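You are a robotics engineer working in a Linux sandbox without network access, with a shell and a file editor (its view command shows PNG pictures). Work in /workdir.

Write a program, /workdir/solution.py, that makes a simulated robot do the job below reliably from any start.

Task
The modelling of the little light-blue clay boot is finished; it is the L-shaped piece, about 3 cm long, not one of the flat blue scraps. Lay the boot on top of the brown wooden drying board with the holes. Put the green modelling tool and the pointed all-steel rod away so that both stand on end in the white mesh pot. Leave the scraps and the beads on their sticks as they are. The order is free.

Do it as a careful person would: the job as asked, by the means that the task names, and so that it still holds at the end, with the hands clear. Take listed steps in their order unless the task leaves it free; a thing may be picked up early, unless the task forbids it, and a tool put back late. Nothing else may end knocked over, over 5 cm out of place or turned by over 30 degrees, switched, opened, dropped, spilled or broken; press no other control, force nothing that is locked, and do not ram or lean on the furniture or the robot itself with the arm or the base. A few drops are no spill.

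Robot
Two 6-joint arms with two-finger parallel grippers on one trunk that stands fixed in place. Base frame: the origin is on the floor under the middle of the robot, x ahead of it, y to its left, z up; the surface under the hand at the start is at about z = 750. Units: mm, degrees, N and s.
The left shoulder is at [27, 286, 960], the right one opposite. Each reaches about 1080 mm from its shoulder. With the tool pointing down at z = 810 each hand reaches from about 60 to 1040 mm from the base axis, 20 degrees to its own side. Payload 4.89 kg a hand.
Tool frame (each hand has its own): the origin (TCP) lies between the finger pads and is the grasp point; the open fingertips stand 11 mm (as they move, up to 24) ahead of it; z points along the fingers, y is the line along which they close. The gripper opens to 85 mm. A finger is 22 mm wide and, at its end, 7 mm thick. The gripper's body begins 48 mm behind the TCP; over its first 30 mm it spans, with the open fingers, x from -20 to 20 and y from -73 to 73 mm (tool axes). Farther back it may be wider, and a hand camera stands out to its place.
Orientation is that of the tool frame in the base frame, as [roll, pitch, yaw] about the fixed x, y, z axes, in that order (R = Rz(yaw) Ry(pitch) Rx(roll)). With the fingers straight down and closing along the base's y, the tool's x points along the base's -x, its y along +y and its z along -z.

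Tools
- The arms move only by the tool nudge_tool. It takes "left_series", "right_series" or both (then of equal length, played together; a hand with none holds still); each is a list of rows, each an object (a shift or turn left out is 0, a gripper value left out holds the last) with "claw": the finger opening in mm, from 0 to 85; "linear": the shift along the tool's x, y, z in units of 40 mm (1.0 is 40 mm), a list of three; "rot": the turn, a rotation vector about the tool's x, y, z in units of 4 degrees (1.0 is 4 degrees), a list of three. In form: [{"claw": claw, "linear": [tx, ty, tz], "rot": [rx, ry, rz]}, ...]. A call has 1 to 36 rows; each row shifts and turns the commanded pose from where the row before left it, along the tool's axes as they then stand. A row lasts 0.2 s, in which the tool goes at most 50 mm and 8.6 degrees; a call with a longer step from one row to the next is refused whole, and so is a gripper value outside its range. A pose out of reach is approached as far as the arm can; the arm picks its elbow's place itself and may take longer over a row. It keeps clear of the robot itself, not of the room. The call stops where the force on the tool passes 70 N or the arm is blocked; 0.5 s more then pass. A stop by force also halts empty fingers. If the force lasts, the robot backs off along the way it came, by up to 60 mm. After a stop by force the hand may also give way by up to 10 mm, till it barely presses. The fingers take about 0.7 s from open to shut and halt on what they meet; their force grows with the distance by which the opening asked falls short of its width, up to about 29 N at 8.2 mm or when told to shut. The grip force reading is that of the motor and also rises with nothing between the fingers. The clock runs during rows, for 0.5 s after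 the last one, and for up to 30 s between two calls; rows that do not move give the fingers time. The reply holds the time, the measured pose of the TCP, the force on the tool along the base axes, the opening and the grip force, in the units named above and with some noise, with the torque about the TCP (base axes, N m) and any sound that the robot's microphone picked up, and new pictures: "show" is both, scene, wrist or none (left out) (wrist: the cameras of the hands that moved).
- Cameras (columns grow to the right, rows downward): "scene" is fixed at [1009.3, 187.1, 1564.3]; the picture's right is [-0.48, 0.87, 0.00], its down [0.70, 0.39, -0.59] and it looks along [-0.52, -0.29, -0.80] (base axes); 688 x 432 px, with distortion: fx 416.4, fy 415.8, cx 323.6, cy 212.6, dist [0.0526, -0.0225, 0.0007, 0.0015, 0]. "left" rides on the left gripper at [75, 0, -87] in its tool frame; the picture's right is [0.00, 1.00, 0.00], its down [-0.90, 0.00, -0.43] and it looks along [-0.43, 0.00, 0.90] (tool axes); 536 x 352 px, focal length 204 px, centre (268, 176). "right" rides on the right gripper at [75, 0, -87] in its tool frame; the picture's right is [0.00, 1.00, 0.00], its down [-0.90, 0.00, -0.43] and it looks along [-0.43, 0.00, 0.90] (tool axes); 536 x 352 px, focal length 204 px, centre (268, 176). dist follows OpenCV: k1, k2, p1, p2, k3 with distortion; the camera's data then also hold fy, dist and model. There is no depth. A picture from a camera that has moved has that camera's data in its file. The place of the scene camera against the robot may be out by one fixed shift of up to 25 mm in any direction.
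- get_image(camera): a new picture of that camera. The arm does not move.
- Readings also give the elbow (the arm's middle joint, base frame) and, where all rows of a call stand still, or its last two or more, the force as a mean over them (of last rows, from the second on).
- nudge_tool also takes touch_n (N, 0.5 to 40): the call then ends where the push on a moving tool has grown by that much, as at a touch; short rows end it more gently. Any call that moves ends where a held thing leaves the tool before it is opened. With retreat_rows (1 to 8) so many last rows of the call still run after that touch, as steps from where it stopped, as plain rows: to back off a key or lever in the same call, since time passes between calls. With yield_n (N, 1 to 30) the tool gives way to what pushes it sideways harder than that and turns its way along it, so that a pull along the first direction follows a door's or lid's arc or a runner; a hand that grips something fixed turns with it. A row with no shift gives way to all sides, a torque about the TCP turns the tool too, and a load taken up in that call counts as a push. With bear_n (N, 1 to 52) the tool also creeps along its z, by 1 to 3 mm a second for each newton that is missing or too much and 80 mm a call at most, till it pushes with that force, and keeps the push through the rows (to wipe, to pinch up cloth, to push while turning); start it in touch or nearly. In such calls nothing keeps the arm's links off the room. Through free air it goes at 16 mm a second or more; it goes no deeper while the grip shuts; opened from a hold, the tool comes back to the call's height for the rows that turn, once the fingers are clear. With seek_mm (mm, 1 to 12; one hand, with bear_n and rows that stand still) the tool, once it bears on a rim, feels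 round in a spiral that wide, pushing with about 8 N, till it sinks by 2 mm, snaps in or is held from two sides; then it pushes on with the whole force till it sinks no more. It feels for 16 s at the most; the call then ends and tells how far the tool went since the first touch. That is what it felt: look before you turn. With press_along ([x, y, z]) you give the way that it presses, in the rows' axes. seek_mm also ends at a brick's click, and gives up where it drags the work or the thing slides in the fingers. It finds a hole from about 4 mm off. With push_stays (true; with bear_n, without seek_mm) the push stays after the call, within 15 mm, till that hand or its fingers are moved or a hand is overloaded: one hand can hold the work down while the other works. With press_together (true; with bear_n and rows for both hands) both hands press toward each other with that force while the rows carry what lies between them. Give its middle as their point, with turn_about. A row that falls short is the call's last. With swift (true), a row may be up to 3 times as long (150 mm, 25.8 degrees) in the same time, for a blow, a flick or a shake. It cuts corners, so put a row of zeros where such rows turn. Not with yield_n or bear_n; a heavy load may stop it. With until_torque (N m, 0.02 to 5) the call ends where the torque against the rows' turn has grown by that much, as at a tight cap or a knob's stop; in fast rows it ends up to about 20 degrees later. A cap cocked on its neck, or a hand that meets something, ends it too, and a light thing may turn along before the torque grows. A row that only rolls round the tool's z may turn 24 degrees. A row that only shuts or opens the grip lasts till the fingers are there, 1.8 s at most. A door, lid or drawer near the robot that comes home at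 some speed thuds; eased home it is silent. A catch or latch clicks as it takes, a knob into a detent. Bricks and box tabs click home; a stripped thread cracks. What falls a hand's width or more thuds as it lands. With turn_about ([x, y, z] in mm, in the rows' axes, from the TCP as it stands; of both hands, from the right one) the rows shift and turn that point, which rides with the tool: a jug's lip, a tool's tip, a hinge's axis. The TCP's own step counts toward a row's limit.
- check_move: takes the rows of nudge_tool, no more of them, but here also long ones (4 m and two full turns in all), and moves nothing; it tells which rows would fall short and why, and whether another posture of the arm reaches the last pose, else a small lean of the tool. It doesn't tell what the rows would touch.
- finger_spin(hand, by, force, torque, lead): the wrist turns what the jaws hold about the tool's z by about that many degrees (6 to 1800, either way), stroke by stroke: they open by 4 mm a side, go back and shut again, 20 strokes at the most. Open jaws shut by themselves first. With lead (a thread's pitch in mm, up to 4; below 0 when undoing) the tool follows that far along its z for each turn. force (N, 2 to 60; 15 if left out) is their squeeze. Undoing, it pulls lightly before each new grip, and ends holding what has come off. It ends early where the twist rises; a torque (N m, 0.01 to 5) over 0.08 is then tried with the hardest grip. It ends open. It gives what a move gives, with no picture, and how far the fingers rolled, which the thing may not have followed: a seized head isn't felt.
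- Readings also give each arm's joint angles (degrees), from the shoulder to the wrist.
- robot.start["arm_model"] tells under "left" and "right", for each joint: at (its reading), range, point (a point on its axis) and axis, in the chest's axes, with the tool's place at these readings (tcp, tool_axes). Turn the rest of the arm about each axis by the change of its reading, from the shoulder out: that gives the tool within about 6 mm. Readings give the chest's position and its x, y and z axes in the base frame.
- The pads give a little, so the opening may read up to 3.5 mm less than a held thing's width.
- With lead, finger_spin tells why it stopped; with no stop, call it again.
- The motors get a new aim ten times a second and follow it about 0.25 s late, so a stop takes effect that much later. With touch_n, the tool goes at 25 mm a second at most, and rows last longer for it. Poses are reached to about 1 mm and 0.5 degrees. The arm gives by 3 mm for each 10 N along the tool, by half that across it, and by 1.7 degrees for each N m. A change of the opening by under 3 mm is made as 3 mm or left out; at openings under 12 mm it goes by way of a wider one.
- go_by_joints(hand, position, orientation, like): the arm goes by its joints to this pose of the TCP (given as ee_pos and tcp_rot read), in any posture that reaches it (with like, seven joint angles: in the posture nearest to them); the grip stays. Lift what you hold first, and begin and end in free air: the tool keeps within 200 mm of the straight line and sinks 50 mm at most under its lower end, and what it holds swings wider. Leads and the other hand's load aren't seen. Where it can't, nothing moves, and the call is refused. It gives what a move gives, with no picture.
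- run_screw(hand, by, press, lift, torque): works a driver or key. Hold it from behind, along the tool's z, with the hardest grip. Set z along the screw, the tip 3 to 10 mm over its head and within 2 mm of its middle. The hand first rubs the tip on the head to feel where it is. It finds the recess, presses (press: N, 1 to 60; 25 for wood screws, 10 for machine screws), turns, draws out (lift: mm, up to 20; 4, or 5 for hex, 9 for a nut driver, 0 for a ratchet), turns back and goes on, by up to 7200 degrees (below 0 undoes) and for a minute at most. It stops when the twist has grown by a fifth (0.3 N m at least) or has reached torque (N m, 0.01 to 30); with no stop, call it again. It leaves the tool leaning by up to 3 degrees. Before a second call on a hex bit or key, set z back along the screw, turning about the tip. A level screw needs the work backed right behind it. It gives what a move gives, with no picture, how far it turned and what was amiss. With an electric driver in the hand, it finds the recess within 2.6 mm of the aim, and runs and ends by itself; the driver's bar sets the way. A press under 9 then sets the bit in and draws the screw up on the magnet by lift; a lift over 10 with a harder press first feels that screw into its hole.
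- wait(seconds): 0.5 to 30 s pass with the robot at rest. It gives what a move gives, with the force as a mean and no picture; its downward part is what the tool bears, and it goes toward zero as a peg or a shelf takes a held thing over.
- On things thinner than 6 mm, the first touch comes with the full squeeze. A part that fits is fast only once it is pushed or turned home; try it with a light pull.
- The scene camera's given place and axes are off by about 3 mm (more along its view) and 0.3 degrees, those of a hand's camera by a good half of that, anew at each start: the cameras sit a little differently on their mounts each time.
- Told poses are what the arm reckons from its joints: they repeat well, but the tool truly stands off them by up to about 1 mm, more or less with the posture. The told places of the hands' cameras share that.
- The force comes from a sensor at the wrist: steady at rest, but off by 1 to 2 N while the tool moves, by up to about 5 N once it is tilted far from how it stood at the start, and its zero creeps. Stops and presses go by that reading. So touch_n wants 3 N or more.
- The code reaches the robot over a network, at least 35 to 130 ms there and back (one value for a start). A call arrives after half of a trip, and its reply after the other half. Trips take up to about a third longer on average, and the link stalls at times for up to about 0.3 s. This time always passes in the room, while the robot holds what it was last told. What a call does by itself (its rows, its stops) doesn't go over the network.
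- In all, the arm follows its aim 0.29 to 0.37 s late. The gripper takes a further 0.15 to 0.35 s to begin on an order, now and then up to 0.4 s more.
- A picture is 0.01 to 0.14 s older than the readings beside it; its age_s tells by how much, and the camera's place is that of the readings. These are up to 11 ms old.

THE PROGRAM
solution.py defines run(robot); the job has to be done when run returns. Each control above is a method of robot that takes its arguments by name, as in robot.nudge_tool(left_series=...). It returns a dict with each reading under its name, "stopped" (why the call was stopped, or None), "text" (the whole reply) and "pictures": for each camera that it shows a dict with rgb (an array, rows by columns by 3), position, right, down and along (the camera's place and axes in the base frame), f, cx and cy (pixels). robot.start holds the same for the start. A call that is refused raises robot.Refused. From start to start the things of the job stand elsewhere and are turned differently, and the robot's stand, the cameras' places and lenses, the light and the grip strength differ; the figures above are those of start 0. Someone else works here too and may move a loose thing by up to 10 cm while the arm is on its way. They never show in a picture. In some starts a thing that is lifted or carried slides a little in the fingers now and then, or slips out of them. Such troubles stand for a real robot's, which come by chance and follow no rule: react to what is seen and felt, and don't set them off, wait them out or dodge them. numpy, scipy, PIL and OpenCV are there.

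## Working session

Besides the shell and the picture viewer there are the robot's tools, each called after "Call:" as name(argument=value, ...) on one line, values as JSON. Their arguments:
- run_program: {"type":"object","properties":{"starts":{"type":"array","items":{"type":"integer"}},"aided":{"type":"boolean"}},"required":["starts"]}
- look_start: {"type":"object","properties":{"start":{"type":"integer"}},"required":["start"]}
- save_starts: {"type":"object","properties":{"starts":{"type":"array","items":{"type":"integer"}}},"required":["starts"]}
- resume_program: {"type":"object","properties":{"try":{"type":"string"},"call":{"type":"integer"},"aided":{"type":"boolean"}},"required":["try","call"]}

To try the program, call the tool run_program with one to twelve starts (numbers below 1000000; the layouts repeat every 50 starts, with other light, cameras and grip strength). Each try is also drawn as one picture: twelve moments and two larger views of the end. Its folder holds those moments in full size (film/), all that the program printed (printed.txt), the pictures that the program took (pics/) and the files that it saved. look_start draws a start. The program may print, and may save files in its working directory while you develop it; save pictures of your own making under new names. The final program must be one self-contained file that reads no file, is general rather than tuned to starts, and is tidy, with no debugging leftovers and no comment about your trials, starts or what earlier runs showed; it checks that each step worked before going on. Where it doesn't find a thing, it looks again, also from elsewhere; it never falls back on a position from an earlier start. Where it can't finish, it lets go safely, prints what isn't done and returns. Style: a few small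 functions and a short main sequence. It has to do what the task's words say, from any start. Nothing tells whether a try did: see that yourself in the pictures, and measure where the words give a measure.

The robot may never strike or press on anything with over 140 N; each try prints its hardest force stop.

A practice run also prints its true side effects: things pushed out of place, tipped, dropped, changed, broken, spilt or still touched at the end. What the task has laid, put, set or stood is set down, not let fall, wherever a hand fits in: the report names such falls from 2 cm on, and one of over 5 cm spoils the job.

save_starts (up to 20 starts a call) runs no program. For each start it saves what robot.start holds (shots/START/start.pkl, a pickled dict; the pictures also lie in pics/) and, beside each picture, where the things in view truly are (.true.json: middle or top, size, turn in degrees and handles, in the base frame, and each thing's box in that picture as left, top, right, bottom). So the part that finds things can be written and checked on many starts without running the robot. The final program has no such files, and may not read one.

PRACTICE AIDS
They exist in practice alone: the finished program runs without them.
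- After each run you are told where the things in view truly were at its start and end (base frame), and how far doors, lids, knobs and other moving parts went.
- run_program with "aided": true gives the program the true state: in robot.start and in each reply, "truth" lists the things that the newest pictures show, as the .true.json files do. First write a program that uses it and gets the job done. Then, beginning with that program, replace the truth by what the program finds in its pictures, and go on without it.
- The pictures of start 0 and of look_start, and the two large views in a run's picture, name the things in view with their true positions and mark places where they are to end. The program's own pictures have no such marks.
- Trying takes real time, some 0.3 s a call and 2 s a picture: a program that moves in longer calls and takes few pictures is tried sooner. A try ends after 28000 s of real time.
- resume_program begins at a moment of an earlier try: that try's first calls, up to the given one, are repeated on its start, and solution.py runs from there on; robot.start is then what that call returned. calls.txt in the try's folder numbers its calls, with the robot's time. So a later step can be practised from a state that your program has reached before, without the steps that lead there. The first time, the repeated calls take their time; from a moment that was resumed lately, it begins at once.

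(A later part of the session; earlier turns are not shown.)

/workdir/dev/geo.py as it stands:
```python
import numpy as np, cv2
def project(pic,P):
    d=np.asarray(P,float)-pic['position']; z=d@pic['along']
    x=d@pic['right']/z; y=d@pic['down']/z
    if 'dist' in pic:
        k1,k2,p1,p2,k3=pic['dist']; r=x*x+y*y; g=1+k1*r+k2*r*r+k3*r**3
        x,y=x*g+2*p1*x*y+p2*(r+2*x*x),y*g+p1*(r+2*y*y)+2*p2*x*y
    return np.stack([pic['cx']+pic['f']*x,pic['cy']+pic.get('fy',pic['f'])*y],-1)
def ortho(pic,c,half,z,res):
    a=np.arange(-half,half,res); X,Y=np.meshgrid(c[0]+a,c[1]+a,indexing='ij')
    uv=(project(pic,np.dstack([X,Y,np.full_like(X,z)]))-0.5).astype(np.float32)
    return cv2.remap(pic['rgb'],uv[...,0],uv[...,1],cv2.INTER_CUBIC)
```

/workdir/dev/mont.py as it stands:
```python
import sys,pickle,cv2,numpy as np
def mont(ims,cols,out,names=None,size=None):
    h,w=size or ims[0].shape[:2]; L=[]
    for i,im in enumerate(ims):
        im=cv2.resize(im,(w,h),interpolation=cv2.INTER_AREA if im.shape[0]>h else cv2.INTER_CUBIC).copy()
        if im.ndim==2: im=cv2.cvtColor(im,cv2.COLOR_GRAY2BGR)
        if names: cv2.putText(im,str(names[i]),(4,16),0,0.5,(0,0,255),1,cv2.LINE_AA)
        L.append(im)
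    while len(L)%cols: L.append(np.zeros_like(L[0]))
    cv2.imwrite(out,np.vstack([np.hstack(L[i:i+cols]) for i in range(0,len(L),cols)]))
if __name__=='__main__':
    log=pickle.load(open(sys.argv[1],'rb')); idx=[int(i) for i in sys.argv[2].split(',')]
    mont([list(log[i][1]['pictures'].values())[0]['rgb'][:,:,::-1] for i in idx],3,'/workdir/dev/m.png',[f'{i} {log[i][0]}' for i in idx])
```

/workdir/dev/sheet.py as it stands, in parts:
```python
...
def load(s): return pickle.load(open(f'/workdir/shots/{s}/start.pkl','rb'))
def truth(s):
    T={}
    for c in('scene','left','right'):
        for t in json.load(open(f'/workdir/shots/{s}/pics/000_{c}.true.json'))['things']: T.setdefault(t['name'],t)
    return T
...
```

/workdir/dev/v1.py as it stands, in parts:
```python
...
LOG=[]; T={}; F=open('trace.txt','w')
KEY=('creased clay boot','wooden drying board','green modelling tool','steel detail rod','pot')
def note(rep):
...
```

View /workdir/dev/m.png

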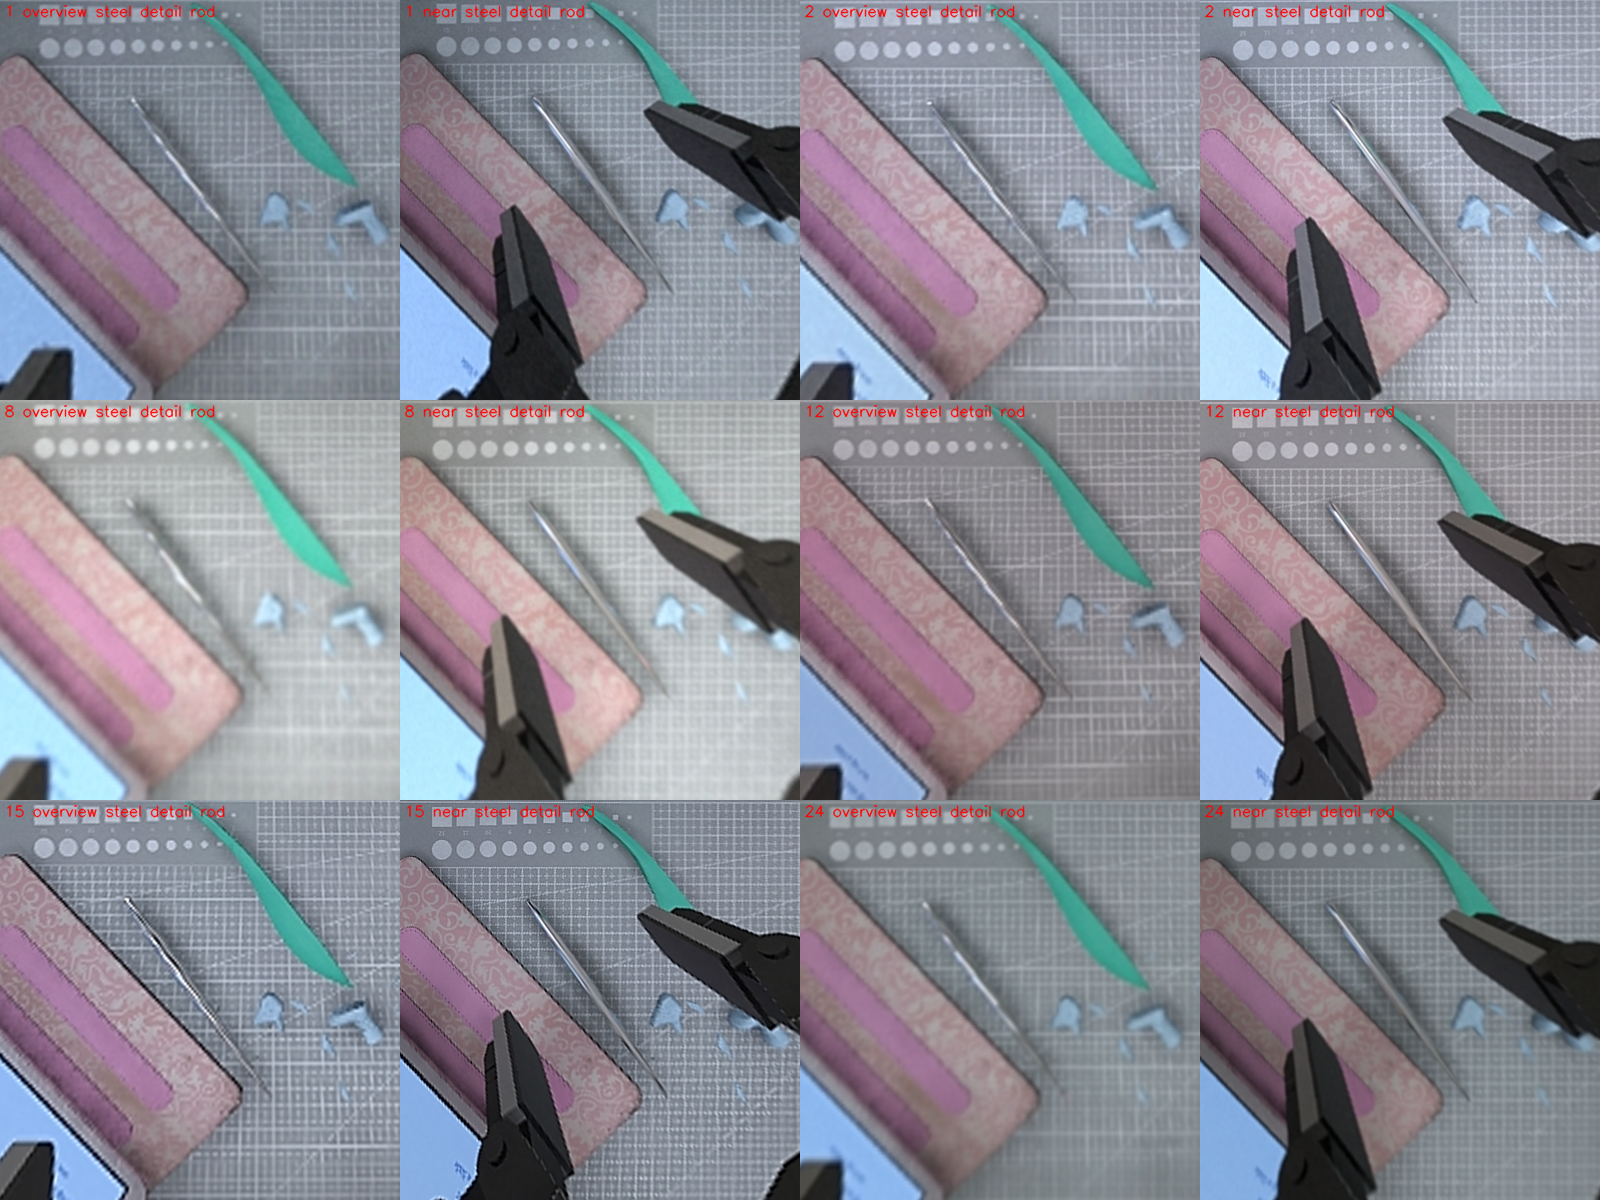

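```bash
cd /workdir; for s in 1 2 8 24; do grep -m1 -E "^grip" runs/007_start$s/trace.txt | cut -c1-130; done; for s in 12 15; do echo == $s; grep -v "^home\|^back [lr].* t [0-9]\.\|^park" runs/007_start$s/trace.txt | sed -n '6,40p' | cut -c1-175; done
```

```text
grip right t 22.4 p [ 610.  -194.   777.8] err None F [-0.5, -0.2, 0.2] w 7.3 g 20.0  
grip right t 20.5 p [ 559.9 -144.4  777.8] err None F [0.2, 0.3, 0.2] w 7.2 g 41.3  
grip right t 21.5 p [ 610.  -194.7  776.9] err None F [-0.3, 0.5, 0.3] w 7.2 g 32.1  
grip right t 19.7 p [ 609.6 -145.3  777. ] err None F [-0.2, -0.3, 0.8] w 7.2 g 33.2  
== 12
overview left t 12.5 p [646.  -79.2 952.2] err [ 1.  -0.2  2.2] F [0.3, 0.1, 0.2] w 85.3 g 0.1  
near left t 14.8 p [ 648.9 -153.6  834.9] err [ 1.  -0.1 -0.1] F [0.4, -0.4, 0.6] w 60.3 g 0.0  
low left t 16.1 p [ 660.  -144.1  800.3] err [-0.   0.6  0.3] F [-0.3, -0.4, 1.0] w 26.5 g 0.2  
lower left t 17.2 p [ 659.9 -144.3  782.4] err [-0.1  0.4 -0.6] F [0.0, 0.0, 0.5] w 26.5 g 0.2  
touch left t 19.1 p [ 659.9 -144.3  777.1] err [-0.1  0.4  7.1] F [-0.1, 0.0, 1.1] w 26.5 g 0.0 stopped in row 6 (left hand): the force on the tool changed by as much as was a
back left t 20.1 p [ 660.2 -144.5  778.2] err [ 0.3 -0.2  0.1] F [0.0, 0.0, 0.6] w 26.5 g 0.0  
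grip left t 21.6 p [ 660.2 -144.5  778.1] err None F [-0.1, 0.1, 0.5] w 7.3 g 19.5  
     truth steel detail rod [ 693. -121.  783.] 36.0 2
lift left t 23.0 p [ 659.2 -145.   804.6] err [-0.8 -0.3 -0.4] F [0.3, -0.3, -0.2] w 7.3 g 19.3  
     truth steel detail rod [ 695. -121.  929.] 36.0 2
lift left t 24.9 p [ 660.9 -144.7  951. ] err [ 0.9 -0.   1. ] F [-0.1, -0.3, 0.0] w 7.3 g 19.7  
     truth steel detail rod [597. 234. 937.] 42.0 5
potlook left t 27.9 p [565.  206.2 960.4] err [-0.7 -0.2  0.4] F [0.5, -0.3, 0.3] w 7.3 g 19.5  
     truth steel detail rod [480. 146. 965.] 43.0 80
overpot left t 31.4 p [ 488.1  153.9 1012.3] err [ 0.1 -0.3  0. ] F [0.4, 0.5, -2.6] w 7.3 g 19.6  
     truth steel detail rod [487. 140. 814.] 19.0 79
in left t 34.0 p [487.9 153.5 968.2] err [-0.1 -0.7 70.9] F [0.7, 0.3, -1.9] w 0.0 g 14.6 stopped in row 4 (left hand): the held thing left the tool; the commanded pose is now
== 15
overview right t 13.4 p [545.4  70.7 947.2] err [ 0.4 -0.3 -2.8] F [0.1, -0.3, -0.1] w 85.2 g 0.2  
near right t 15.7 p [547.9  -2.8 835.9] err [0.  0.7 0.9] F [-0.1, 0.0, 0.3] w 60.5 g 0.1  
low right t 16.9 p [560.9   4.4 800. ] err [ 0.9 -0.9  0. ] F [0.0, -0.5, 0.0] w 25.9 g 0.1  
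lower right t 18.0 p [560.3   5.4 782.7] err [ 0.3  0.1 -0.3] F [0.0, -0.2, 0.3] w 25.9 g 0.1  
touch right t 19.8 p [560.    5.5 777. ] err [-0.   0.2  7. ] F [0.1, 0.2, 0.7] w 26.4 g 0.0 stopped in row 6 (right hand): the force on the tool changed by as much as was ask
back right t 20.7 p [560.1   5.4 777.7] err [ 0.1 -0.1 -0.3] F [-0.2, 0.0, -0.3] w 26.4 g 0.0  
grip right t 22.2 p [560.2   5.4 777.7] err None F [-0.1, 0.0, -0.2] w 7.2 g 25.8  
     truth steel detail rod [583.  40. 756.] 37.0 152
lift right t 23.8 p [560.    5.2 805. ] err [-0.  -0.1  0. ] F [-0.1, 0.0, -0.9] w 0.0 g 19.7 stopped in row 3 (right hand): the held thing left the tool; the commanded pose i
 right t 25.2 p [559.5   5.  900.2] err [-0.5 -0.3  0.2] F [-0.3, -0.2, -0.8] w 0.0 g 19.7  
overview right t 27.3 p [545.6  71.4 950.4] err [0.6 0.4 0.4] F [0.2, -0.8, -0.3] w 85.2 g 0.1  
near right t 29.5 p [538.5   5.3 835.1] err [0.4 0.4 0.1] F [0.4, 0.0, -0.2] w 60.0 g 0.0  
low right t 30.7 p [549.4  13.6 800.1] err [-0.5 -0.5  0.1] F [-0.3, -0.2, 0.0] w 25.9 g 0.1  
lower right t 31.8 p [550.1  13.9 782.7] err [ 0.2 -0.2 -0.3] F [0.0, -0.3, 0.1] w 25.9 g 0.2  
touch right t 33.5 p [550.1  13.7 776.9] err [ 0.2 -0.4  6.9] F [0.3, -0.1, 0.5] w 25.9 g 0.1 stopped in row 5 (right hand): the force on the tool changed by as much as was as
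back right t 34.4 p [550.2  13.8 777.8] err [ 0.1  0.1 -0.1] F [0.0, -0.1, 0.0] w 25.9 g 0.0  
grip right t 35.9 p [551.   14.4 777.8] err None F [0.4, -0.5, 0.3] w 7.7 g 25.5  
     truth steel detail rod [582.  40. 784.] 38.0 158
lift right t 37.2 p [549.4  14.4 805.1] err [-0.5  0.3  0.1] F [0.1, -0.1, -1.3] w 7.7 g 25.5  
     truth steel detail rod [582.  39. 928.] 38.0 158
lift right t 39.0 p [549.4  14.2 949.8] err [-0.5  0.1 -0.2] F [0.2, 0.3, -0.9] w 7.7 g 25.7  
     truth steel detail rod [ 411. -317.  939.] -20.0 158
potlook right t 41.9 p [ 373.2 -302.9  960.1] err [-0.1  0.6  0.1] F [0.5, -0.3, -0.8] w 7.7 g 26.0  
     truth steel detail rod [ 282. -257.  968.] -20.0 103
overpot right t 45.3 p [ 290.8 -260.1 1013.8] err [ 0.3 -0.6  1.5] F [-0.6, 0.1, -1.6] w 7.7 g 26.0  
     truth steel detail rod [ 275. -276.  815.] -10.0 58
in right t 46.8 p [ 290.8 -260.1  994.3] err [ 0.3 -0.6 97. ] F [-0.7, 0.6, -0.4] w 0.0 g 20.2 stopped in row 2 (right hand): the held thing left the tool; the commanded pose 
```

```bash
cd /workdir; cat > dev/stats.py <<'E'
import pickle,sys,cv2,numpy as np,glob
sys.path.insert(0,'dev')
from geo import project
from sheet import load,truth
np.set_printoptions(precision=2,suppress=True,linewidth=220)
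def col(pic,P,r=3):
    P=np.array(P,float); a=np.linspace(-r,r,7); X,Y=np.meshgrid(a,a)
    uv=project(pic,np.dstack([P[0]+X,P[1]+Y,P[2]+0*X])).reshape(-1,2).astype(int)
    if (uv<0).any() or (uv>=[536,352]).any(): return np.full(3,np.nan)
    c=np.median(pic['rgb'][uv[:,1],uv[:,0]],0)+8.; l=np.log(c)
    return np.array([l[2]-l[0],l[1]-(l[0]+l[2])/2,l.mean()])
rows={}
for s in range(30):
    T=truth(s); o=np.array(T['green modelling tool']['centre'])-[633,-78,756]
    for cam in('left','right'):
        pic=load(s)['pictures'][cam]
        mat=col(pic,o+[620,0,753],15); tab=col(pic,o+[530,60,750],15)
        for n,P,r in(('green',[650,-66,758],2),('board',[790,100,778],10),('case',[700,-200,757],8),('boot',[703,-24,760],1.5),('tile',[640,330,756],6)):
            rows.setdefault(n+'-mat',[]).append(col(pic,o+P,r)-mat)
        rows.setdefault('mat',[]).append(mat); rows.setdefault('table',[]).append(tab); rows.setdefault('mat-table',[]).append(mat-tab)
    if s<6: print(s,load(s)['left_ee_pos'],load(s)['right_ee_pos'],pic['f'],pic['cx'],pic['cy'],sorted(pic.keys()) if s==0 else '')
for k,v in rows.items():
    v=np.array(v); print(k.ljust(10),*[np.nanpercentile(v[:,i],[0,10,50,90,100]) for i in range(3)])
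print([ (truth(s).get('brush pot') or {}).get('centre') for s in range(30)])
print(truth(0)['brush pot'], truth(0)['wooden drying board'],truth(0)['lamp head'])
E
python3 dev/stats.py 2>&1 | grep -v Warn
```

```text
0 [586.5, 152.5, 997.0] [579.1, -283.1, 1016.7] 203.6 268.0 176.0 ['age_s', 'along', 'cx', 'cy', 'down', 'f', 'position', 'rgb', 'right']
1 [644.3, 55.8, 979.4] [601.0, -526.4, 985.3] 203.6 268.0 176.0 
2 [517.5, 214.5, 1016.5] [628.1, -334.8, 1060.9] 203.6 268.0 176.0 
3 [531.7, 177.5, 976.8] [564.1, -282.8, 1063.5] 203.6 268.0 176.0 
4 [640.9, 88.0, 1000.5] [650.1, -435.8, 1004.5] 203.6 268.0 176.0 
5 [563.1, 277.4, 1025.6] [631.8, -286.9, 1069.2] 203.6 268.0 176.0 
green-mat  [0.27 0.55 0.68 0.73 0.76] [0.2  0.4  0.47 0.5  0.51] [-0.35 -0.26 -0.22 -0.13 -0.09]
board-mat  [-0.42 -0.4  -0.39 -0.36 -0.33] [-0.03 -0.02 -0.01 -0.01  0.01] [-0.36 -0.26 -0.2  -0.14 -0.08]
case-mat   [-0.18 -0.15 -0.15 -0.13 -0.1 ] [-0.26 -0.25 -0.24 -0.2  -0.01] [-1.09 -0.07 -0.    0.06  0.08]
boot-mat   [-0.09  0.16  0.2   0.23  0.3 ] [0.   0.01 0.02 0.03 0.04] [-1.27 -0.09  0.08  0.16  0.21]
tile-mat   [-0.11 -0.09 -0.08 -0.06 -0.05] [-0.   -0.    0.01  0.01  0.02] [-0.08  0.02  0.12  0.19  0.23]
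mat        [-0.12  0.01  0.08  0.15  0.24] [-0.03 -0.02 -0.    0.01  0.01] [4.92 5.05 5.14 5.27 5.39]
table      [-0.21 -0.18 -0.11 -0.03  0.04] [0.01 0.02 0.04 0.05 0.06] [5.   5.12 5.21 5.32 5.36]
mat-table  [0.19 0.19 0.2  0.22 0.22] [-0.05 -0.05 -0.04 -0.04 -0.04] [-0.13 -0.12 -0.09 -0.04  0.04]
[[455.0, -243.0, 799.0], None, None, None, None, None, None, None, None, None, None, [367.0, -312.0, 799.0], None, None, None, None, [377.0, -533.0, 799.0], [410.0, -213.0, 799.0], None, None, None, None, [393.0, -494.0, 799.0], [449.0, -482.0, 799.0], None, None, None, None, [383.0, -198.0, 799.0], None]
{'name': 'brush pot', 'centre': [455.0, -243.0, 799.0], 'size': [80.0, 80.0, 98.0], 'yaw': 25.0, 'tilt': 0, 'foot_top_z': [750.0, 848.0], 'box': [262, 139, 299, 190]} {'name': 'wooden drying board', 'centre': [818.0, 106.0, 765.0], 'size': [160.0, 100.0, 25.0], 'yaw': -108.0, 'tilt': 0, 'foot_top_z': [753.0, 778.0], 'box': [290, 323, 391, 432]} {'name': 'lamp head', 'centre': [802.0, -140.0, 1115.0], 'handles': [[803.0, -237.0, 1089.0]], 'moves': 'turns', 'axis': [1.0, 0.0, 0.0], 'pivot': [803.0, -140.0, 1115.0], 'now': 15.0, 'shut_open': [0.0, 30.0], 'box': [115, 169, 271, 233]}
```

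```bash
cd /workdir; python3 - <<'E'
import pickle,sys,cv2,numpy as np,glob
sys.path.insert(0,'dev')
from mont import mont
from geo import ortho
ims=[];names=[]
for s in (2,8,24):
    log=pickle.load(open(f'runs/007_start{s}/log.pkl','rb'))
    for k in (0,14,15):
        t,r=log[k]; pic=list(r['pictures'].values())[0]
        ims.append(pic['rgb'][:,:,::-1]); names.append(f'{s} {t}')
mont(ims,3,'dev/m.png',names)
E
```

```text
(no output)
```

View /workdir/dev/m.png

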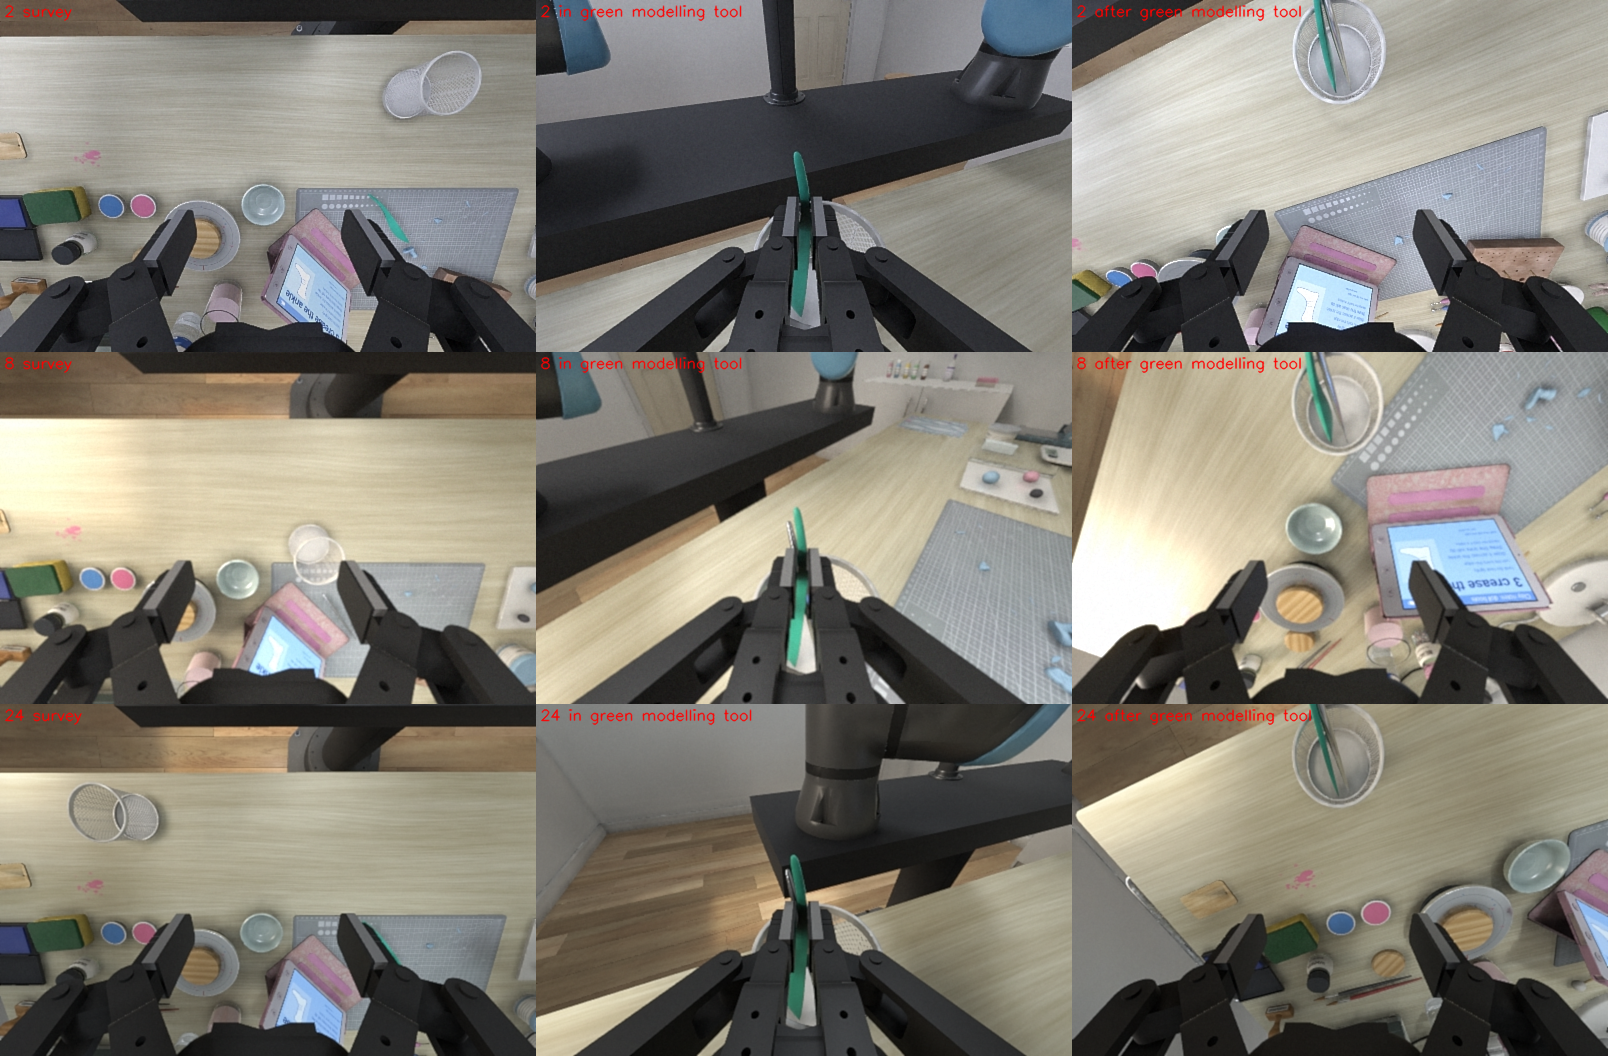

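```bash
cd /workdir
cat > dev/see.py <<'E'
"""Lay the clay boot on the drying board and stand the two modelling tools in the mesh pot."""
from collections import namedtuple

import cv2
import numpy as np
from scipy.spatial.transform import Rotation

UP = np.array([0.0, 0.0, 1.0])
TABLE, MAT_TOP, BOARD_TOP, POT_RIM = 750, 753, 778, 848


# ---------------------------------------------------------------- geometry

def heading(azimuth):
    return np.array([np.cos(np.radians(azimuth)), np.sin(np.radians(azimuth)), 0.0])


def at(point, z):
    return np.array([point[0], point[1], z], float)


def apart(a, b):
    return np.hypot(a[0] - b[0], a[1] - b[1])


def facing(yaw):
    """Of the two directions along a line, the one that points back toward the robot."""
    return 90 + (yaw - 90) % 180


def attitude(azimuth, tilt=0):
    """Tool axes with the camera toward azimuth and the fingers leaning that way by tilt."""
    side, lean = heading(azimuth), np.radians(tilt)
    x = np.cos(lean) * side + np.sin(lean) * UP
    z = np.sin(lean) * side - np.cos(lean) * UP
    return np.c_[x, np.cross(z, x), z]


def project(picture, points):
    rays = points - np.asarray(picture['position'])
    depth = np.maximum(rays @ picture['along'], 1e-3)
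    return np.stack([picture['cx'] + picture['f'] * (rays @ picture['right']) / depth,
                     picture['cy'] + picture['f'] * (rays @ picture['down']) / depth], -1) - 0.5


# ---------------------------------------------------------------- seeing

def clear_of_fingers(picture, opening):
    """Mask of the pixels of a hand camera that its own gripper does not cover."""
    camera = dict(picture, position=(75, 0, -87), right=(0, 1, 0), down=(-0.904, 0, -0.427), along=(-0.427, 0, 0.904))
    half, tip = opening / 2, 25 - 13 * (opening / 85) ** 2.5
    finger = [(12, half - 1, tip), (12, half + 9, tip), (-12, half - 1, tip), (12, half - 1, tip - 40),
              (15, half + 15, tip - 30), (-20, half - 1, tip - 60)]
    knuckle = [(15, half + 16, tip - 34), (15, half - 1, tip - 34), (21, half / 2 + 54, -62), (21, 62, -85),
               (-20, half / 2, -50), (21, 4, -85)]
    palm = [(21, 40, -47), (21, 0, -47), (21, 0, -85), (21, 45, -85)]
    mask = np.ones(picture['rgb'].shape[:2], np.uint8)
    for part in (finger, knuckle, palm):
        for side in (1, -1):
            outline = project(camera, np.array(part) * (1, side, 1))
            cv2.fillConvexPoly(mask, cv2.convexHull(np.int32(np.round(outline))), 0)
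    return cv2.erode(mask, np.ones((3, 3)))


View = namedtuple('View', 'blue green light seen')


def top_view(picture, grid, z):
    """The picture laid flat on the plane at height z, as log colours against their usual value there."""
    pixels = project(picture, np.dstack([grid, np.full(grid.shape[:2], z)])).astype(np.float32)
    seen = cv2.remap(picture['clear'], pixels, None, cv2.INTER_NEAREST) > 0
    r, g, b = cv2.split(np.log(cv2.remap(picture['rgb'], pixels, None, cv2.INTER_LINEAR).astype(np.float32) + 8))
    planes = (b - r, g - (r + b) / 2, (r + g + b) / 3)
    return View(*[(p - np.median(p[seen])) * seen if seen.any() else 0 * p for p in planes], seen)


def above(values, level, width):
    return np.clip((values - level) / width, -1, 1)


def blur(values, sigma):
    return cv2.GaussianBlur(np.float32(values), (0, 0), sigma)


def mat_grey(view):
    return np.minimum(above(view.blue, 0.11, 0.05), -above(np.abs(view.green + 0.04), 0.09, 0.03))


def clay_blue(view):
    return np.minimum(above(view.blue, 0.12, 0.06), -above(np.abs(view.green), 0.15, 0.05))


def tool_green(view):
    return np.minimum(above(view.green, 0.2, 0.1), above(view.blue, 0.15, 0.1))


def wood_brown(view):
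    return np.minimum(above(-view.blue / 2 - view.green, 0.1, 0.04), above(view.green, -0.13, 0.04))


def steel_streak(view):
    """Thin colourless streaks, lighter or darker than the ground to both sides (1 mm a pixel)."""
    light = blur(view.light, 1.0)
    ground = cv2.medianBlur(np.uint8(np.clip(128 + 100 * light, 0, 255)), 31)
    streak = blur(np.abs(light - (ground - 127.5) / 100), 1.0)
    coloured = (np.abs(blur(view.green, 1.5)) > 0.1) | (np.abs(blur(view.blue, 1.5)) > 0.3)
    return np.where(cv2.dilate(np.uint8(coloured), np.ones((7, 7))), -1, above(streak, 0.07, 0.05))


def box(length, width):
    return np.array([(1, 1), (-1, 1), (-1, -1), (1, -1)]) * (length / 2, width / 2)


# outline: mm, x along the thing's yaw; margin: width of the border that has to look different;
# heights: planes on which the outline has to show; cell: mm a pixel; sure: least score that counts.
Model = namedtuple('Model', 'name evidence outline heights margin cell yaws sure')
Found = namedtuple('Found', 'score place yaw')

MAT = Model('mat', mat_grey, box(300, 450), [MAT_TOP], 28, 4, range(-10, 11, 5), 0.3)
BOARD = Model('board', wood_brown, box(160, 100), [MAT_TOP + 2, BOARD_TOP], 12, 2, range(0, 180, 3), 0.5)
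BOOT = Model('boot', clay_blue, np.array([(-5.5, 5), (3, 4.5), (17, 5.7), (18, -5.2), (3, -5.2), (1, -7.5), (-1.5, -14.5),
                                          (-5.5, -19.5), (-8.5, -15), (-7, -3)]), [758], 2.5, 0.5, range(0, 360, 4), 0.5)
ROD = Model('steel rod', steel_streak, np.array([(-74, 4), (30, 4), (74, 1.5), (74, -1.5), (30, -4), (-74, -4)]),
            [756], 9, 1, range(0, 360, 2), 0.4)
GREEN = Model('green tool', tool_green, box(150, 10), [756], 6, 1, range(0, 360, 2), 0.5)


def ground_grid(centre, half, cell):
    steps = np.arange(-half, half + cell, cell)
    return np.dstack(np.meshgrid(centre[0] + steps, centre[1] + steps))


def stencil(model, yaw):
    """Filter that weighs the inside of the turned outline against its border."""
    radius = int((np.hypot(*model.outline.T).max() + model.margin) / model.cell) + 1
    corners = model.outline @ np.array([heading(yaw)[:2], heading(yaw + 90)[:2]]) / model.cell + radius
    inside = cv2.fillPoly(np.zeros((2 * radius + 1,) * 2, np.uint8), [np.int32(np.round(corners * 16))], 1, shift=4)
    border = (cv2.distanceTransform(1 - inside, cv2.DIST_L2, 3) * model.cell <= model.margin) & (inside == 0)
    return np.float32(inside / inside.sum() - border / border.sum()) / 2


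def match(model, pictures, centre, reach):
    """Best fit of the model's outline within reach of centre."""
    grid = ground_grid(centre, reach + np.hypot(*model.outline.T).max() + model.margin, model.cell)
    evidence, looks = 0, 0
    for picture in pictures:
        views = [top_view(picture, grid, z) for z in model.heights]
        evidence += np.min([model.evidence(view) * view.seen for view in views], 0)
        looks += np.any([view.seen for view in views], 0)
    evidence = np.float32(evidence / np.maximum(looks, 1))
    within = np.abs(grid - np.asarray(centre)[:2]).max(2) <= reach
    best = Found(-1, None, 0)
    for yaw in model.yaws:
        scores = cv2.filter2D(evidence, -1, stencil(model, yaw), borderType=cv2.BORDER_CONSTANT) * within
        peak = np.unravel_index(scores.argmax(), scores.shape)
        if scores[peak] > best.score:
            best = Found(scores[peak], at(grid[peak], 0), yaw)
    return best
E
cat > dev/data.py <<'E'
import pickle,glob,sys,numpy as np,cv2
sys.path.insert(0,'/workdir/dev')
import see
from sheet import load,truth
np.set_printoptions(precision=1,suppress=True,linewidth=220)
def opening(tag):
    k=tag.split()[0]
    if k in('near',): return 60
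    if k in('over','at'): return 22
    if k in('lifted','potlook','overpot','in','carry','overboard'): return 8
    if k=='laid': return 70
    return 85
def old():
    "yield run,index,tag,picture,truth(all known so far)"
    for f in sorted(glob.glob('/workdir/runs/007*/log.pkl')):
        log=pickle.load(open(f,'rb')); T={}
        for t,r in log[::-1]:
            for q in r['truth']: T[q['name']]=q
        for i,(t,r) in enumerate(log):
            for q in r['truth']: T[q['name']]=q
            pic=list(r['pictures'].values())[0]; pic['clear']=see.clear_of_fingers(pic,opening(t))
            yield f.split('/')[-2][9:],i,t,pic,dict(T)
def starts():
    for s in range(30):
        T=truth(s); d=load(s)
        for c in('left','right'):
            pic=d['pictures'][c]; pic['clear']=see.clear_of_fingers(pic,85)
            yield s,c,'start',pic,T
E
python3 - <<'E'
import sys; sys.path.insert(0,'/workdir/dev')
from data import *
from mont import mont
ims=[]
for run,i,t,pic,T in old():
    if run=='24' and i in(0,3,5,14,17,18):
        im=pic['rgb'][:,:,::-1].copy(); im[pic['clear']==0,2]//=2; im[pic['clear']==0,2]+=90; ims.append(im)
mont(ims,3,'/workdir/dev/m.png')
E
```

```text
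(no output)
```

View /workdir/dev/m.png

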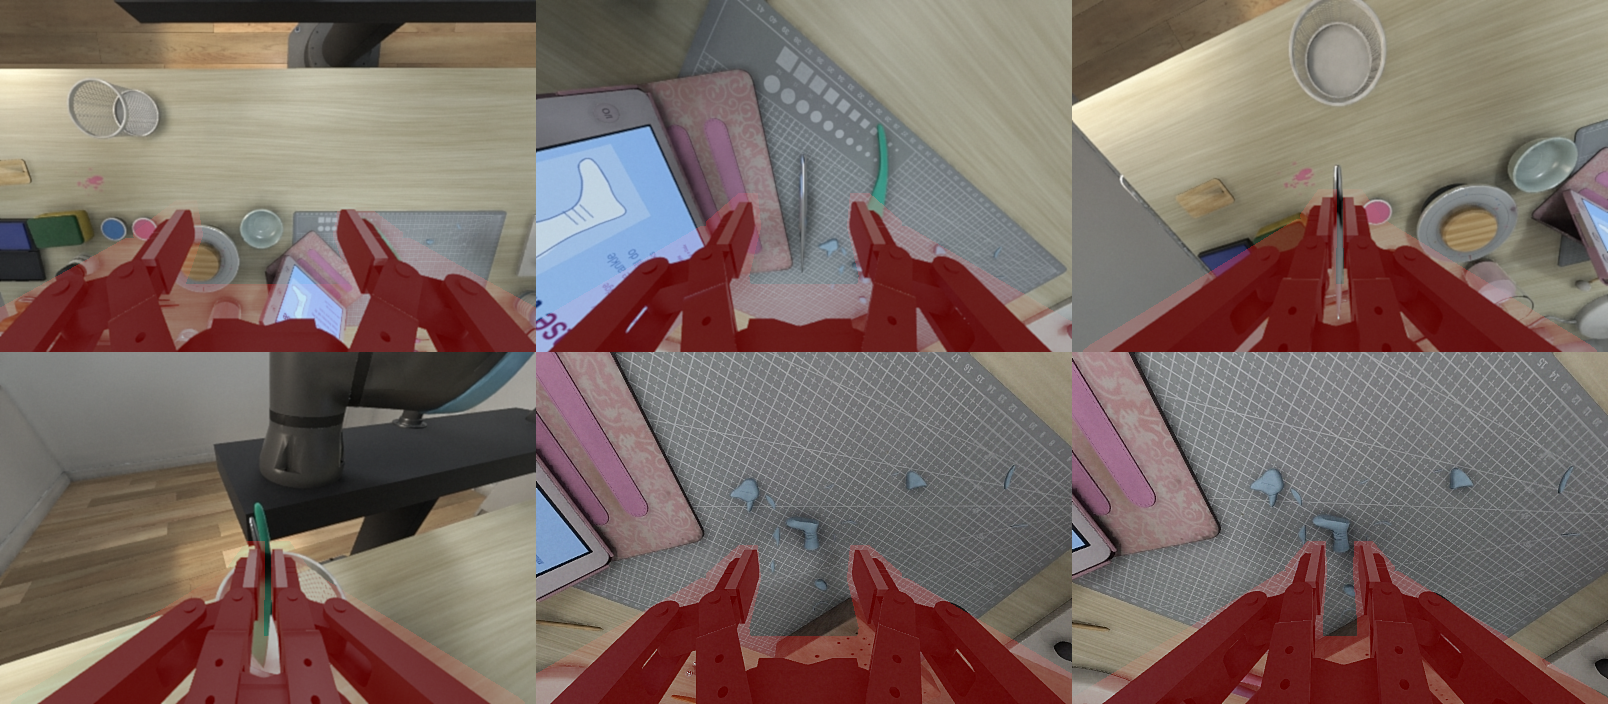

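```bash
cd /workdir; python3 - <<'E'
s=open('dev/see.py').read()
s=s.replace("palm = [(21, 40, -47), (21, 0, -47), (21, 0, -85), (21, 45, -85)]","palm = [(18, 40, -56), (18, 0, -56), (18, 0, -85), (18, 45, -85)]")
s=s.replace("(21, half / 2 + 54, -62), (21, 62, -85),","(21, half / 2 + 48, -60), (21, 62, -85),")
s=s.replace("(-20, half / 2, -50), (21, 4, -85)]","(-20, half * 0.8, -55), (21, half / 2, -85)]")
open('dev/see.py','w').write(s)
E
cat > dev/ev1.py <<'E'
import sys,time; sys.path.insert(0,'/workdir/dev')
from data import *
from see import *
cv2.setNumThreads(1)
def rep(m,pics,c,reach,tr,lab):
    t=time.time(); f=match(m,pics,c,reach)
    e=f.place[:2]-np.array(tr['centre'])[:2]
    print(f'{lab:26s}{m.name:11s} {f.score:.2f} err {e} yaw {f.yaw} vs {tr.get("yaw")} ({time.time()-t:.1f}s)')
prev=None
for run,i,t,pic,T in old():
    lab=f'{run} {i} {t[:14]}'
    if i==0: o=np.array(T['green modelling tool']['centre'])-[633,-78,756]; mat=o+[715,-49,0]; prev=pic
    if i==1: rep(MAT,[prev,pic],(650,0),260,dict(centre=mat),lab)
    for tag,m,n in(('steel',ROD,'steel detail rod'),('green',GREEN,'green modelling tool'),('boot',BOOT,'creased clay boot'),('boot',BOARD,'wooden drying board')):
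        if m.name.split()[0] not in sys.argv[1:]: continue
        if tag in t and t.startswith('overview'): rep(m,[pic],mat,250 if m is not BOOT else 130,T[n],lab)
        elif tag in t and t.split()[0] in('near','carry') and (m is BOARD)==('carry' in t): rep(m,[pic],T[n]['centre'],40,T[n],lab)
E
nproc; python3 dev/ev1.py steel green boot board | sort -k3,4 -s | awk '{print}' | cut -c1-100
```

```text
2
1 29 carry boot           board       0.21 err [-22.3 -12.3] yaw 168 vs -108.0 (0.1s)
2 29 carry boot           board       0.25 err [-38.3 -16.3] yaw 159 vs -108.0 (0.1s)
24 25 carry boot          board       0.24 err [-34.3 -20.3] yaw 162 vs -108.0 (0.1s)
8 29 carry boot           board       0.22 err [-34.3   7.7] yaw 69 vs -108.0 (0.1s)
1 17 near boot            boot        0.67 err [-1.8  4.7] yaw 32 vs None (0.3s)
1 21 near boot            boot        0.68 err [-1.8  4.7] yaw 32 vs None (0.3s)
1 25 near boot            boot        0.56 err [0.7 5.7] yaw 32 vs None (0.3s)
2 17 near boot            boot        0.59 err [-2.8  5.2] yaw 32 vs None (0.3s)
2 21 near boot            boot        0.57 err [-2.8  4.7] yaw 48 vs None (0.3s)
2 25 near boot            boot        0.57 err [-3.8  3.7] yaw 48 vs None (0.3s)
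24 17 near boot           boot        0.75 err [-2.8  4.7] yaw 32 vs None (0.3s)
24 21 near boot           boot        0.73 err [-2.8  4.7] yaw 40 vs None (0.3s)
8 17 near boot            boot        0.68 err [-2.3  6.2] yaw 32 vs None (0.3s)
8 21 near boot            boot        0.63 err [-3.3  5.2] yaw 40 vs None (0.3s)
8 25 near boot            boot        0.53 err [0.2 7.2] yaw 32 vs None (0.3s)
1 10 near green mod       green tool  0.58 err [-7.2 -0.2] yaw 40 vs 37.0 (0.8s)
2 10 near green mod       green tool  0.60 err [-2.2  1.8] yaw 40 vs 37.0 (0.8s)
24 10 near green mod      green tool  0.59 err [-1.2 -1.2] yaw 40 vs 37.0 (0.8s)
8 10 near green mod       green tool  0.58 err [-2.2 -0.2] yaw 40 vs 37.0 (0.8s)
1 3 near steel det        steel rod   0.58 err [-15.1 -34.1] yaw 44 vs 36.0 (0.8s)
12 3 near steel det       steel rod   0.62 err [-14.1 -39.1] yaw 44 vs 36.0 (0.9s)
15 3 near steel det       steel rod   0.60 err [-13.1 -38.1] yaw 44 vs 36.0 (0.9s)
15 6 near steel det       steel rod   0.65 err [  8.9 -37.1] yaw 44 vs 38.0 (0.9s)
2 3 near steel det        steel rod   0.66 err [-16.1 -39.1] yaw 44 vs 36.0 (0.9s)
24 3 near steel det       steel rod   0.62 err [-12.1 -38.1] yaw 44 vs 36.0 (0.7s)
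8 3 near steel det        steel rod   0.69 err [-15.1 -39.1] yaw 44 vs 36.0 (0.9s)
1 16 overview boot        boot        0.66 err [-0.8  5.2] yaw 32 vs None (2.0s)
1 16 overview boot        board       0.84 err [ 0.7 -1.3] yaw 72 vs -108.0 (0.3s)
2 16 overview boot        boot        0.65 err [-2.8  6.2] yaw 32 vs None (1.8s)
2 16 overview boot        board       0.84 err [0.7 0.7] yaw 72 vs -108.0 (0.3s)
24 16 overview boot       boot        0.69 err [-2.3  6.2] yaw 32 vs None (2.0s)
24 16 overview boot       board       0.82 err [-3.3 -1.3] yaw 72 vs -108.0 (0.3s)
8 16 overview boot        boot        0.65 err [-2.8  5.7] yaw 32 vs None (2.0s)
8 16 overview boot        board       0.85 err [-1.3  0.7] yaw 72 vs -108.0 (0.3s)
1 9 overview green        green tool  0.59 err [-4.2  1.8] yaw 40 vs 37.0 (2.6s)
2 9 overview green        green tool  0.61 err [-1.2  1.8] yaw 40 vs 37.0 (2.5s)
24 9 overview green       green tool  0.60 err [-0.2 -1.2] yaw 40 vs 37.0 (2.6s)
8 9 overview green        green tool  0.59 err [-2.2  0.8] yaw 38 vs 37.0 (2.7s)
1 2 overview steel        steel rod   0.62 err [-21.1 -40.1] yaw 42 vs 36.0 (2.8s)
12 2 overview steel       steel rod   0.67 err [-37.1 -60.1] yaw 44 vs 36.0 (2.7s)
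15 2 overview steel       steel rod   0.63 err [-37.1 -59.1] yaw 42 vs 36.0 (2.9s)
15 5 overview steel       steel rod   0.66 err [ -2.1 -47.1] yaw 44 vs 38.0 (2.8s)
2 2 overview steel        steel rod   0.63 err [-14.1 -38.1] yaw 44 vs 36.0 (2.9s)
24 2 overview steel       steel rod   0.68 err [-35.1 -61.1] yaw 44 vs 36.0 (2.4s)
8 2 overview steel        steel rod   0.67 err [-37.1 -59.1] yaw 44 vs 36.0 (2.7s)
1 1 survey                mat         0.34 err [-1.4  0.6] yaw 0 vs None (0.1s)
2 1 survey                mat         0.40 err [0.6 6.6] yaw 0 vs None (0.0s)
8 1 survey                mat         0.32 err [-29.4  16.6] yaw 10 vs None (0.0s)
12 1 survey               mat         0.35 err [-3.4 -1.4] yaw 0 vs None (0.0s)
15 1 survey               mat         0.61 err [-3.4  0.6] yaw 0 vs None (0.0s)
24 1 survey               mat         0.37 err [-1.4 -1.4] yaw 0 vs None (0.0s)
```

```bash
cd /workdir; cat > dev/ev2.py <<'E'
import sys,time; sys.path.insert(0,'/workdir/dev')
from data import *
from see import *
from mont import mont
from geo import ortho
ims=[]
for run,i,t,pic,T in old():
    if run in('8','15','24') and i in(2,3):
        c=T['steel detail rod']['centre']; g=ground_grid(c,200,1); v=top_view(pic,g,756)
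        rgb=cv2.remap(pic['rgb'],project(pic,np.dstack([g,0*g[...,0]+756])).astype(np.float32),None,cv2.INTER_LINEAR)
        ims+=[rgb[:,:,::-1],np.uint8(127+127*steel_streak(v)*v.seen)]
mont(ims,4,'/workdir/dev/m.png')
E
python3 dev/ev2.py
```

```text
(no output)
```

View /workdir/dev/m.png

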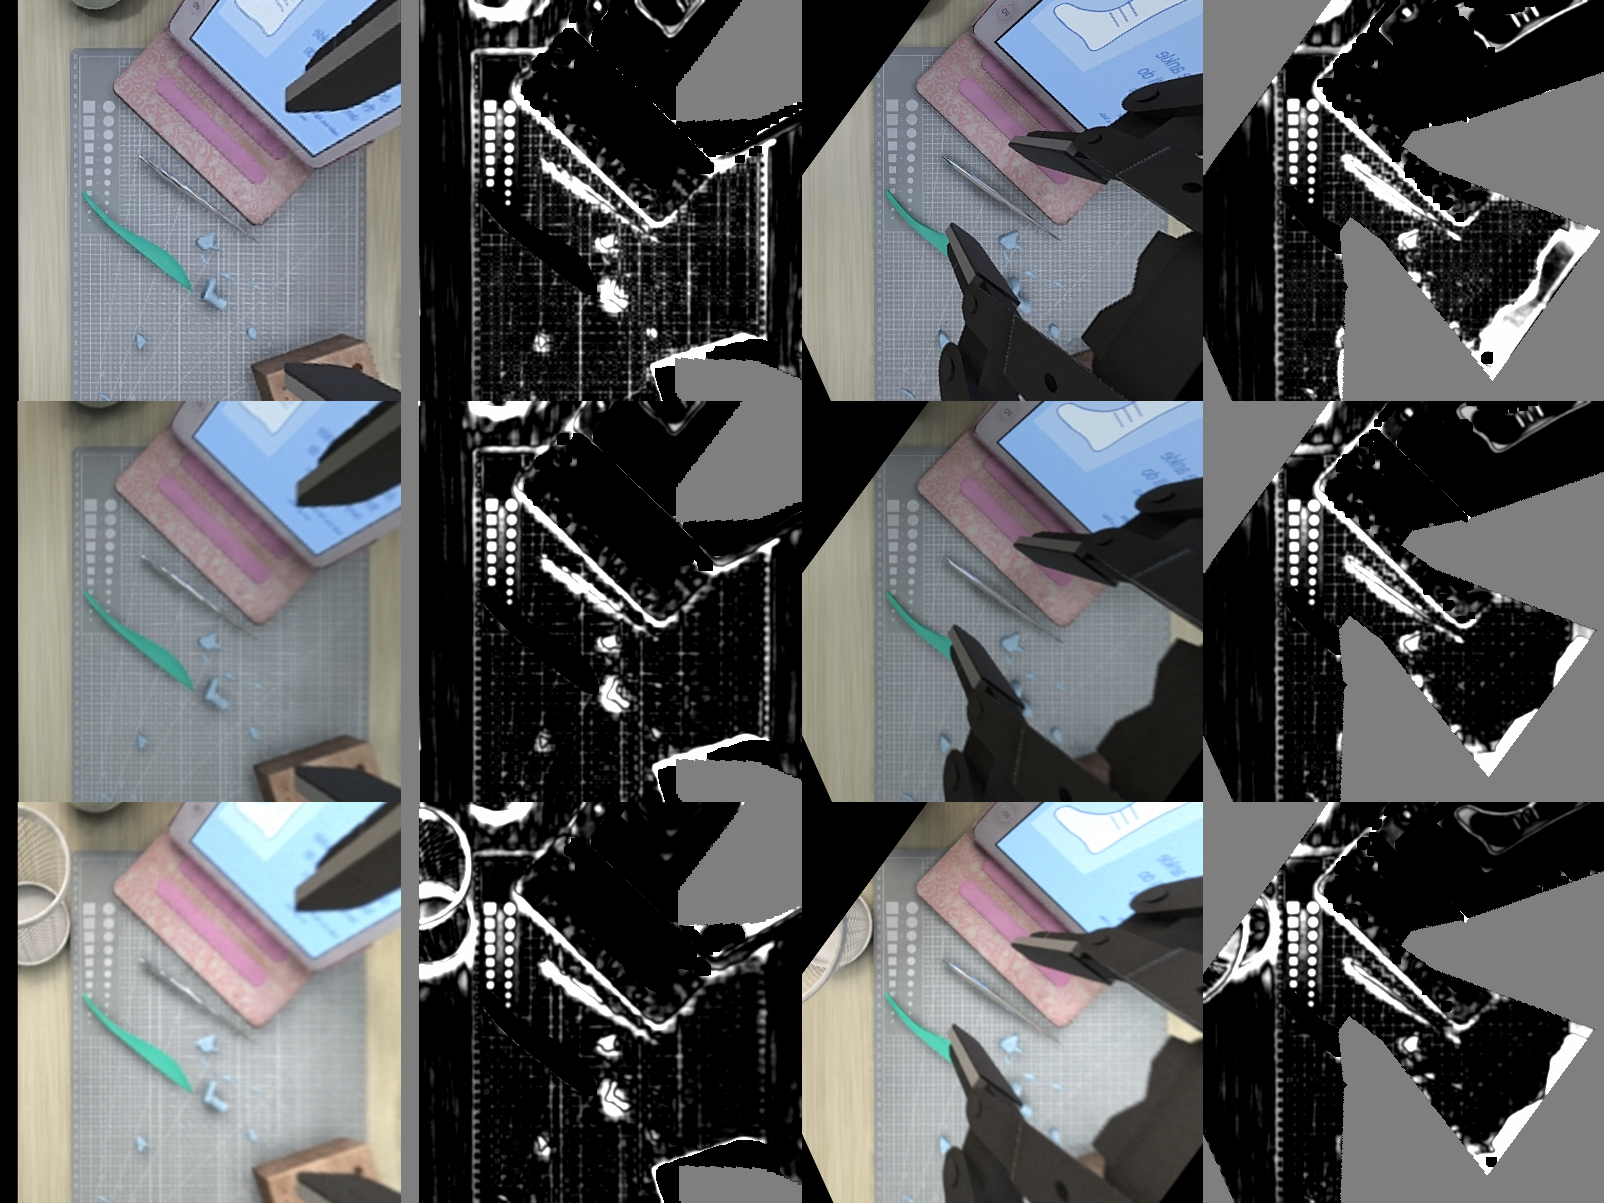

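```bash
cd /workdir; cat > dev/ev2.py <<'E'
import sys,time; sys.path.insert(0,'/workdir/dev')
from data import *
from see import *
from mont import mont
ims=[]
for run,i,t,pic,T in old():
    if run in('8','1','24') and i in(0,1):
        g=ground_grid((600,0),560,3); v=top_view(pic,g,753)
        rgb=cv2.remap(pic['rgb'],project(pic,np.dstack([g,0*g[...,0]+756])).astype(np.float32),None,cv2.INTER_LINEAR)
        ims+=[rgb[:,:,::-1],np.uint8(127+127*mat_grey(v)*v.seen)]
mont(ims,4,'/workdir/dev/m.png')
E
python3 dev/ev2.py
```

```text
(no output)
```

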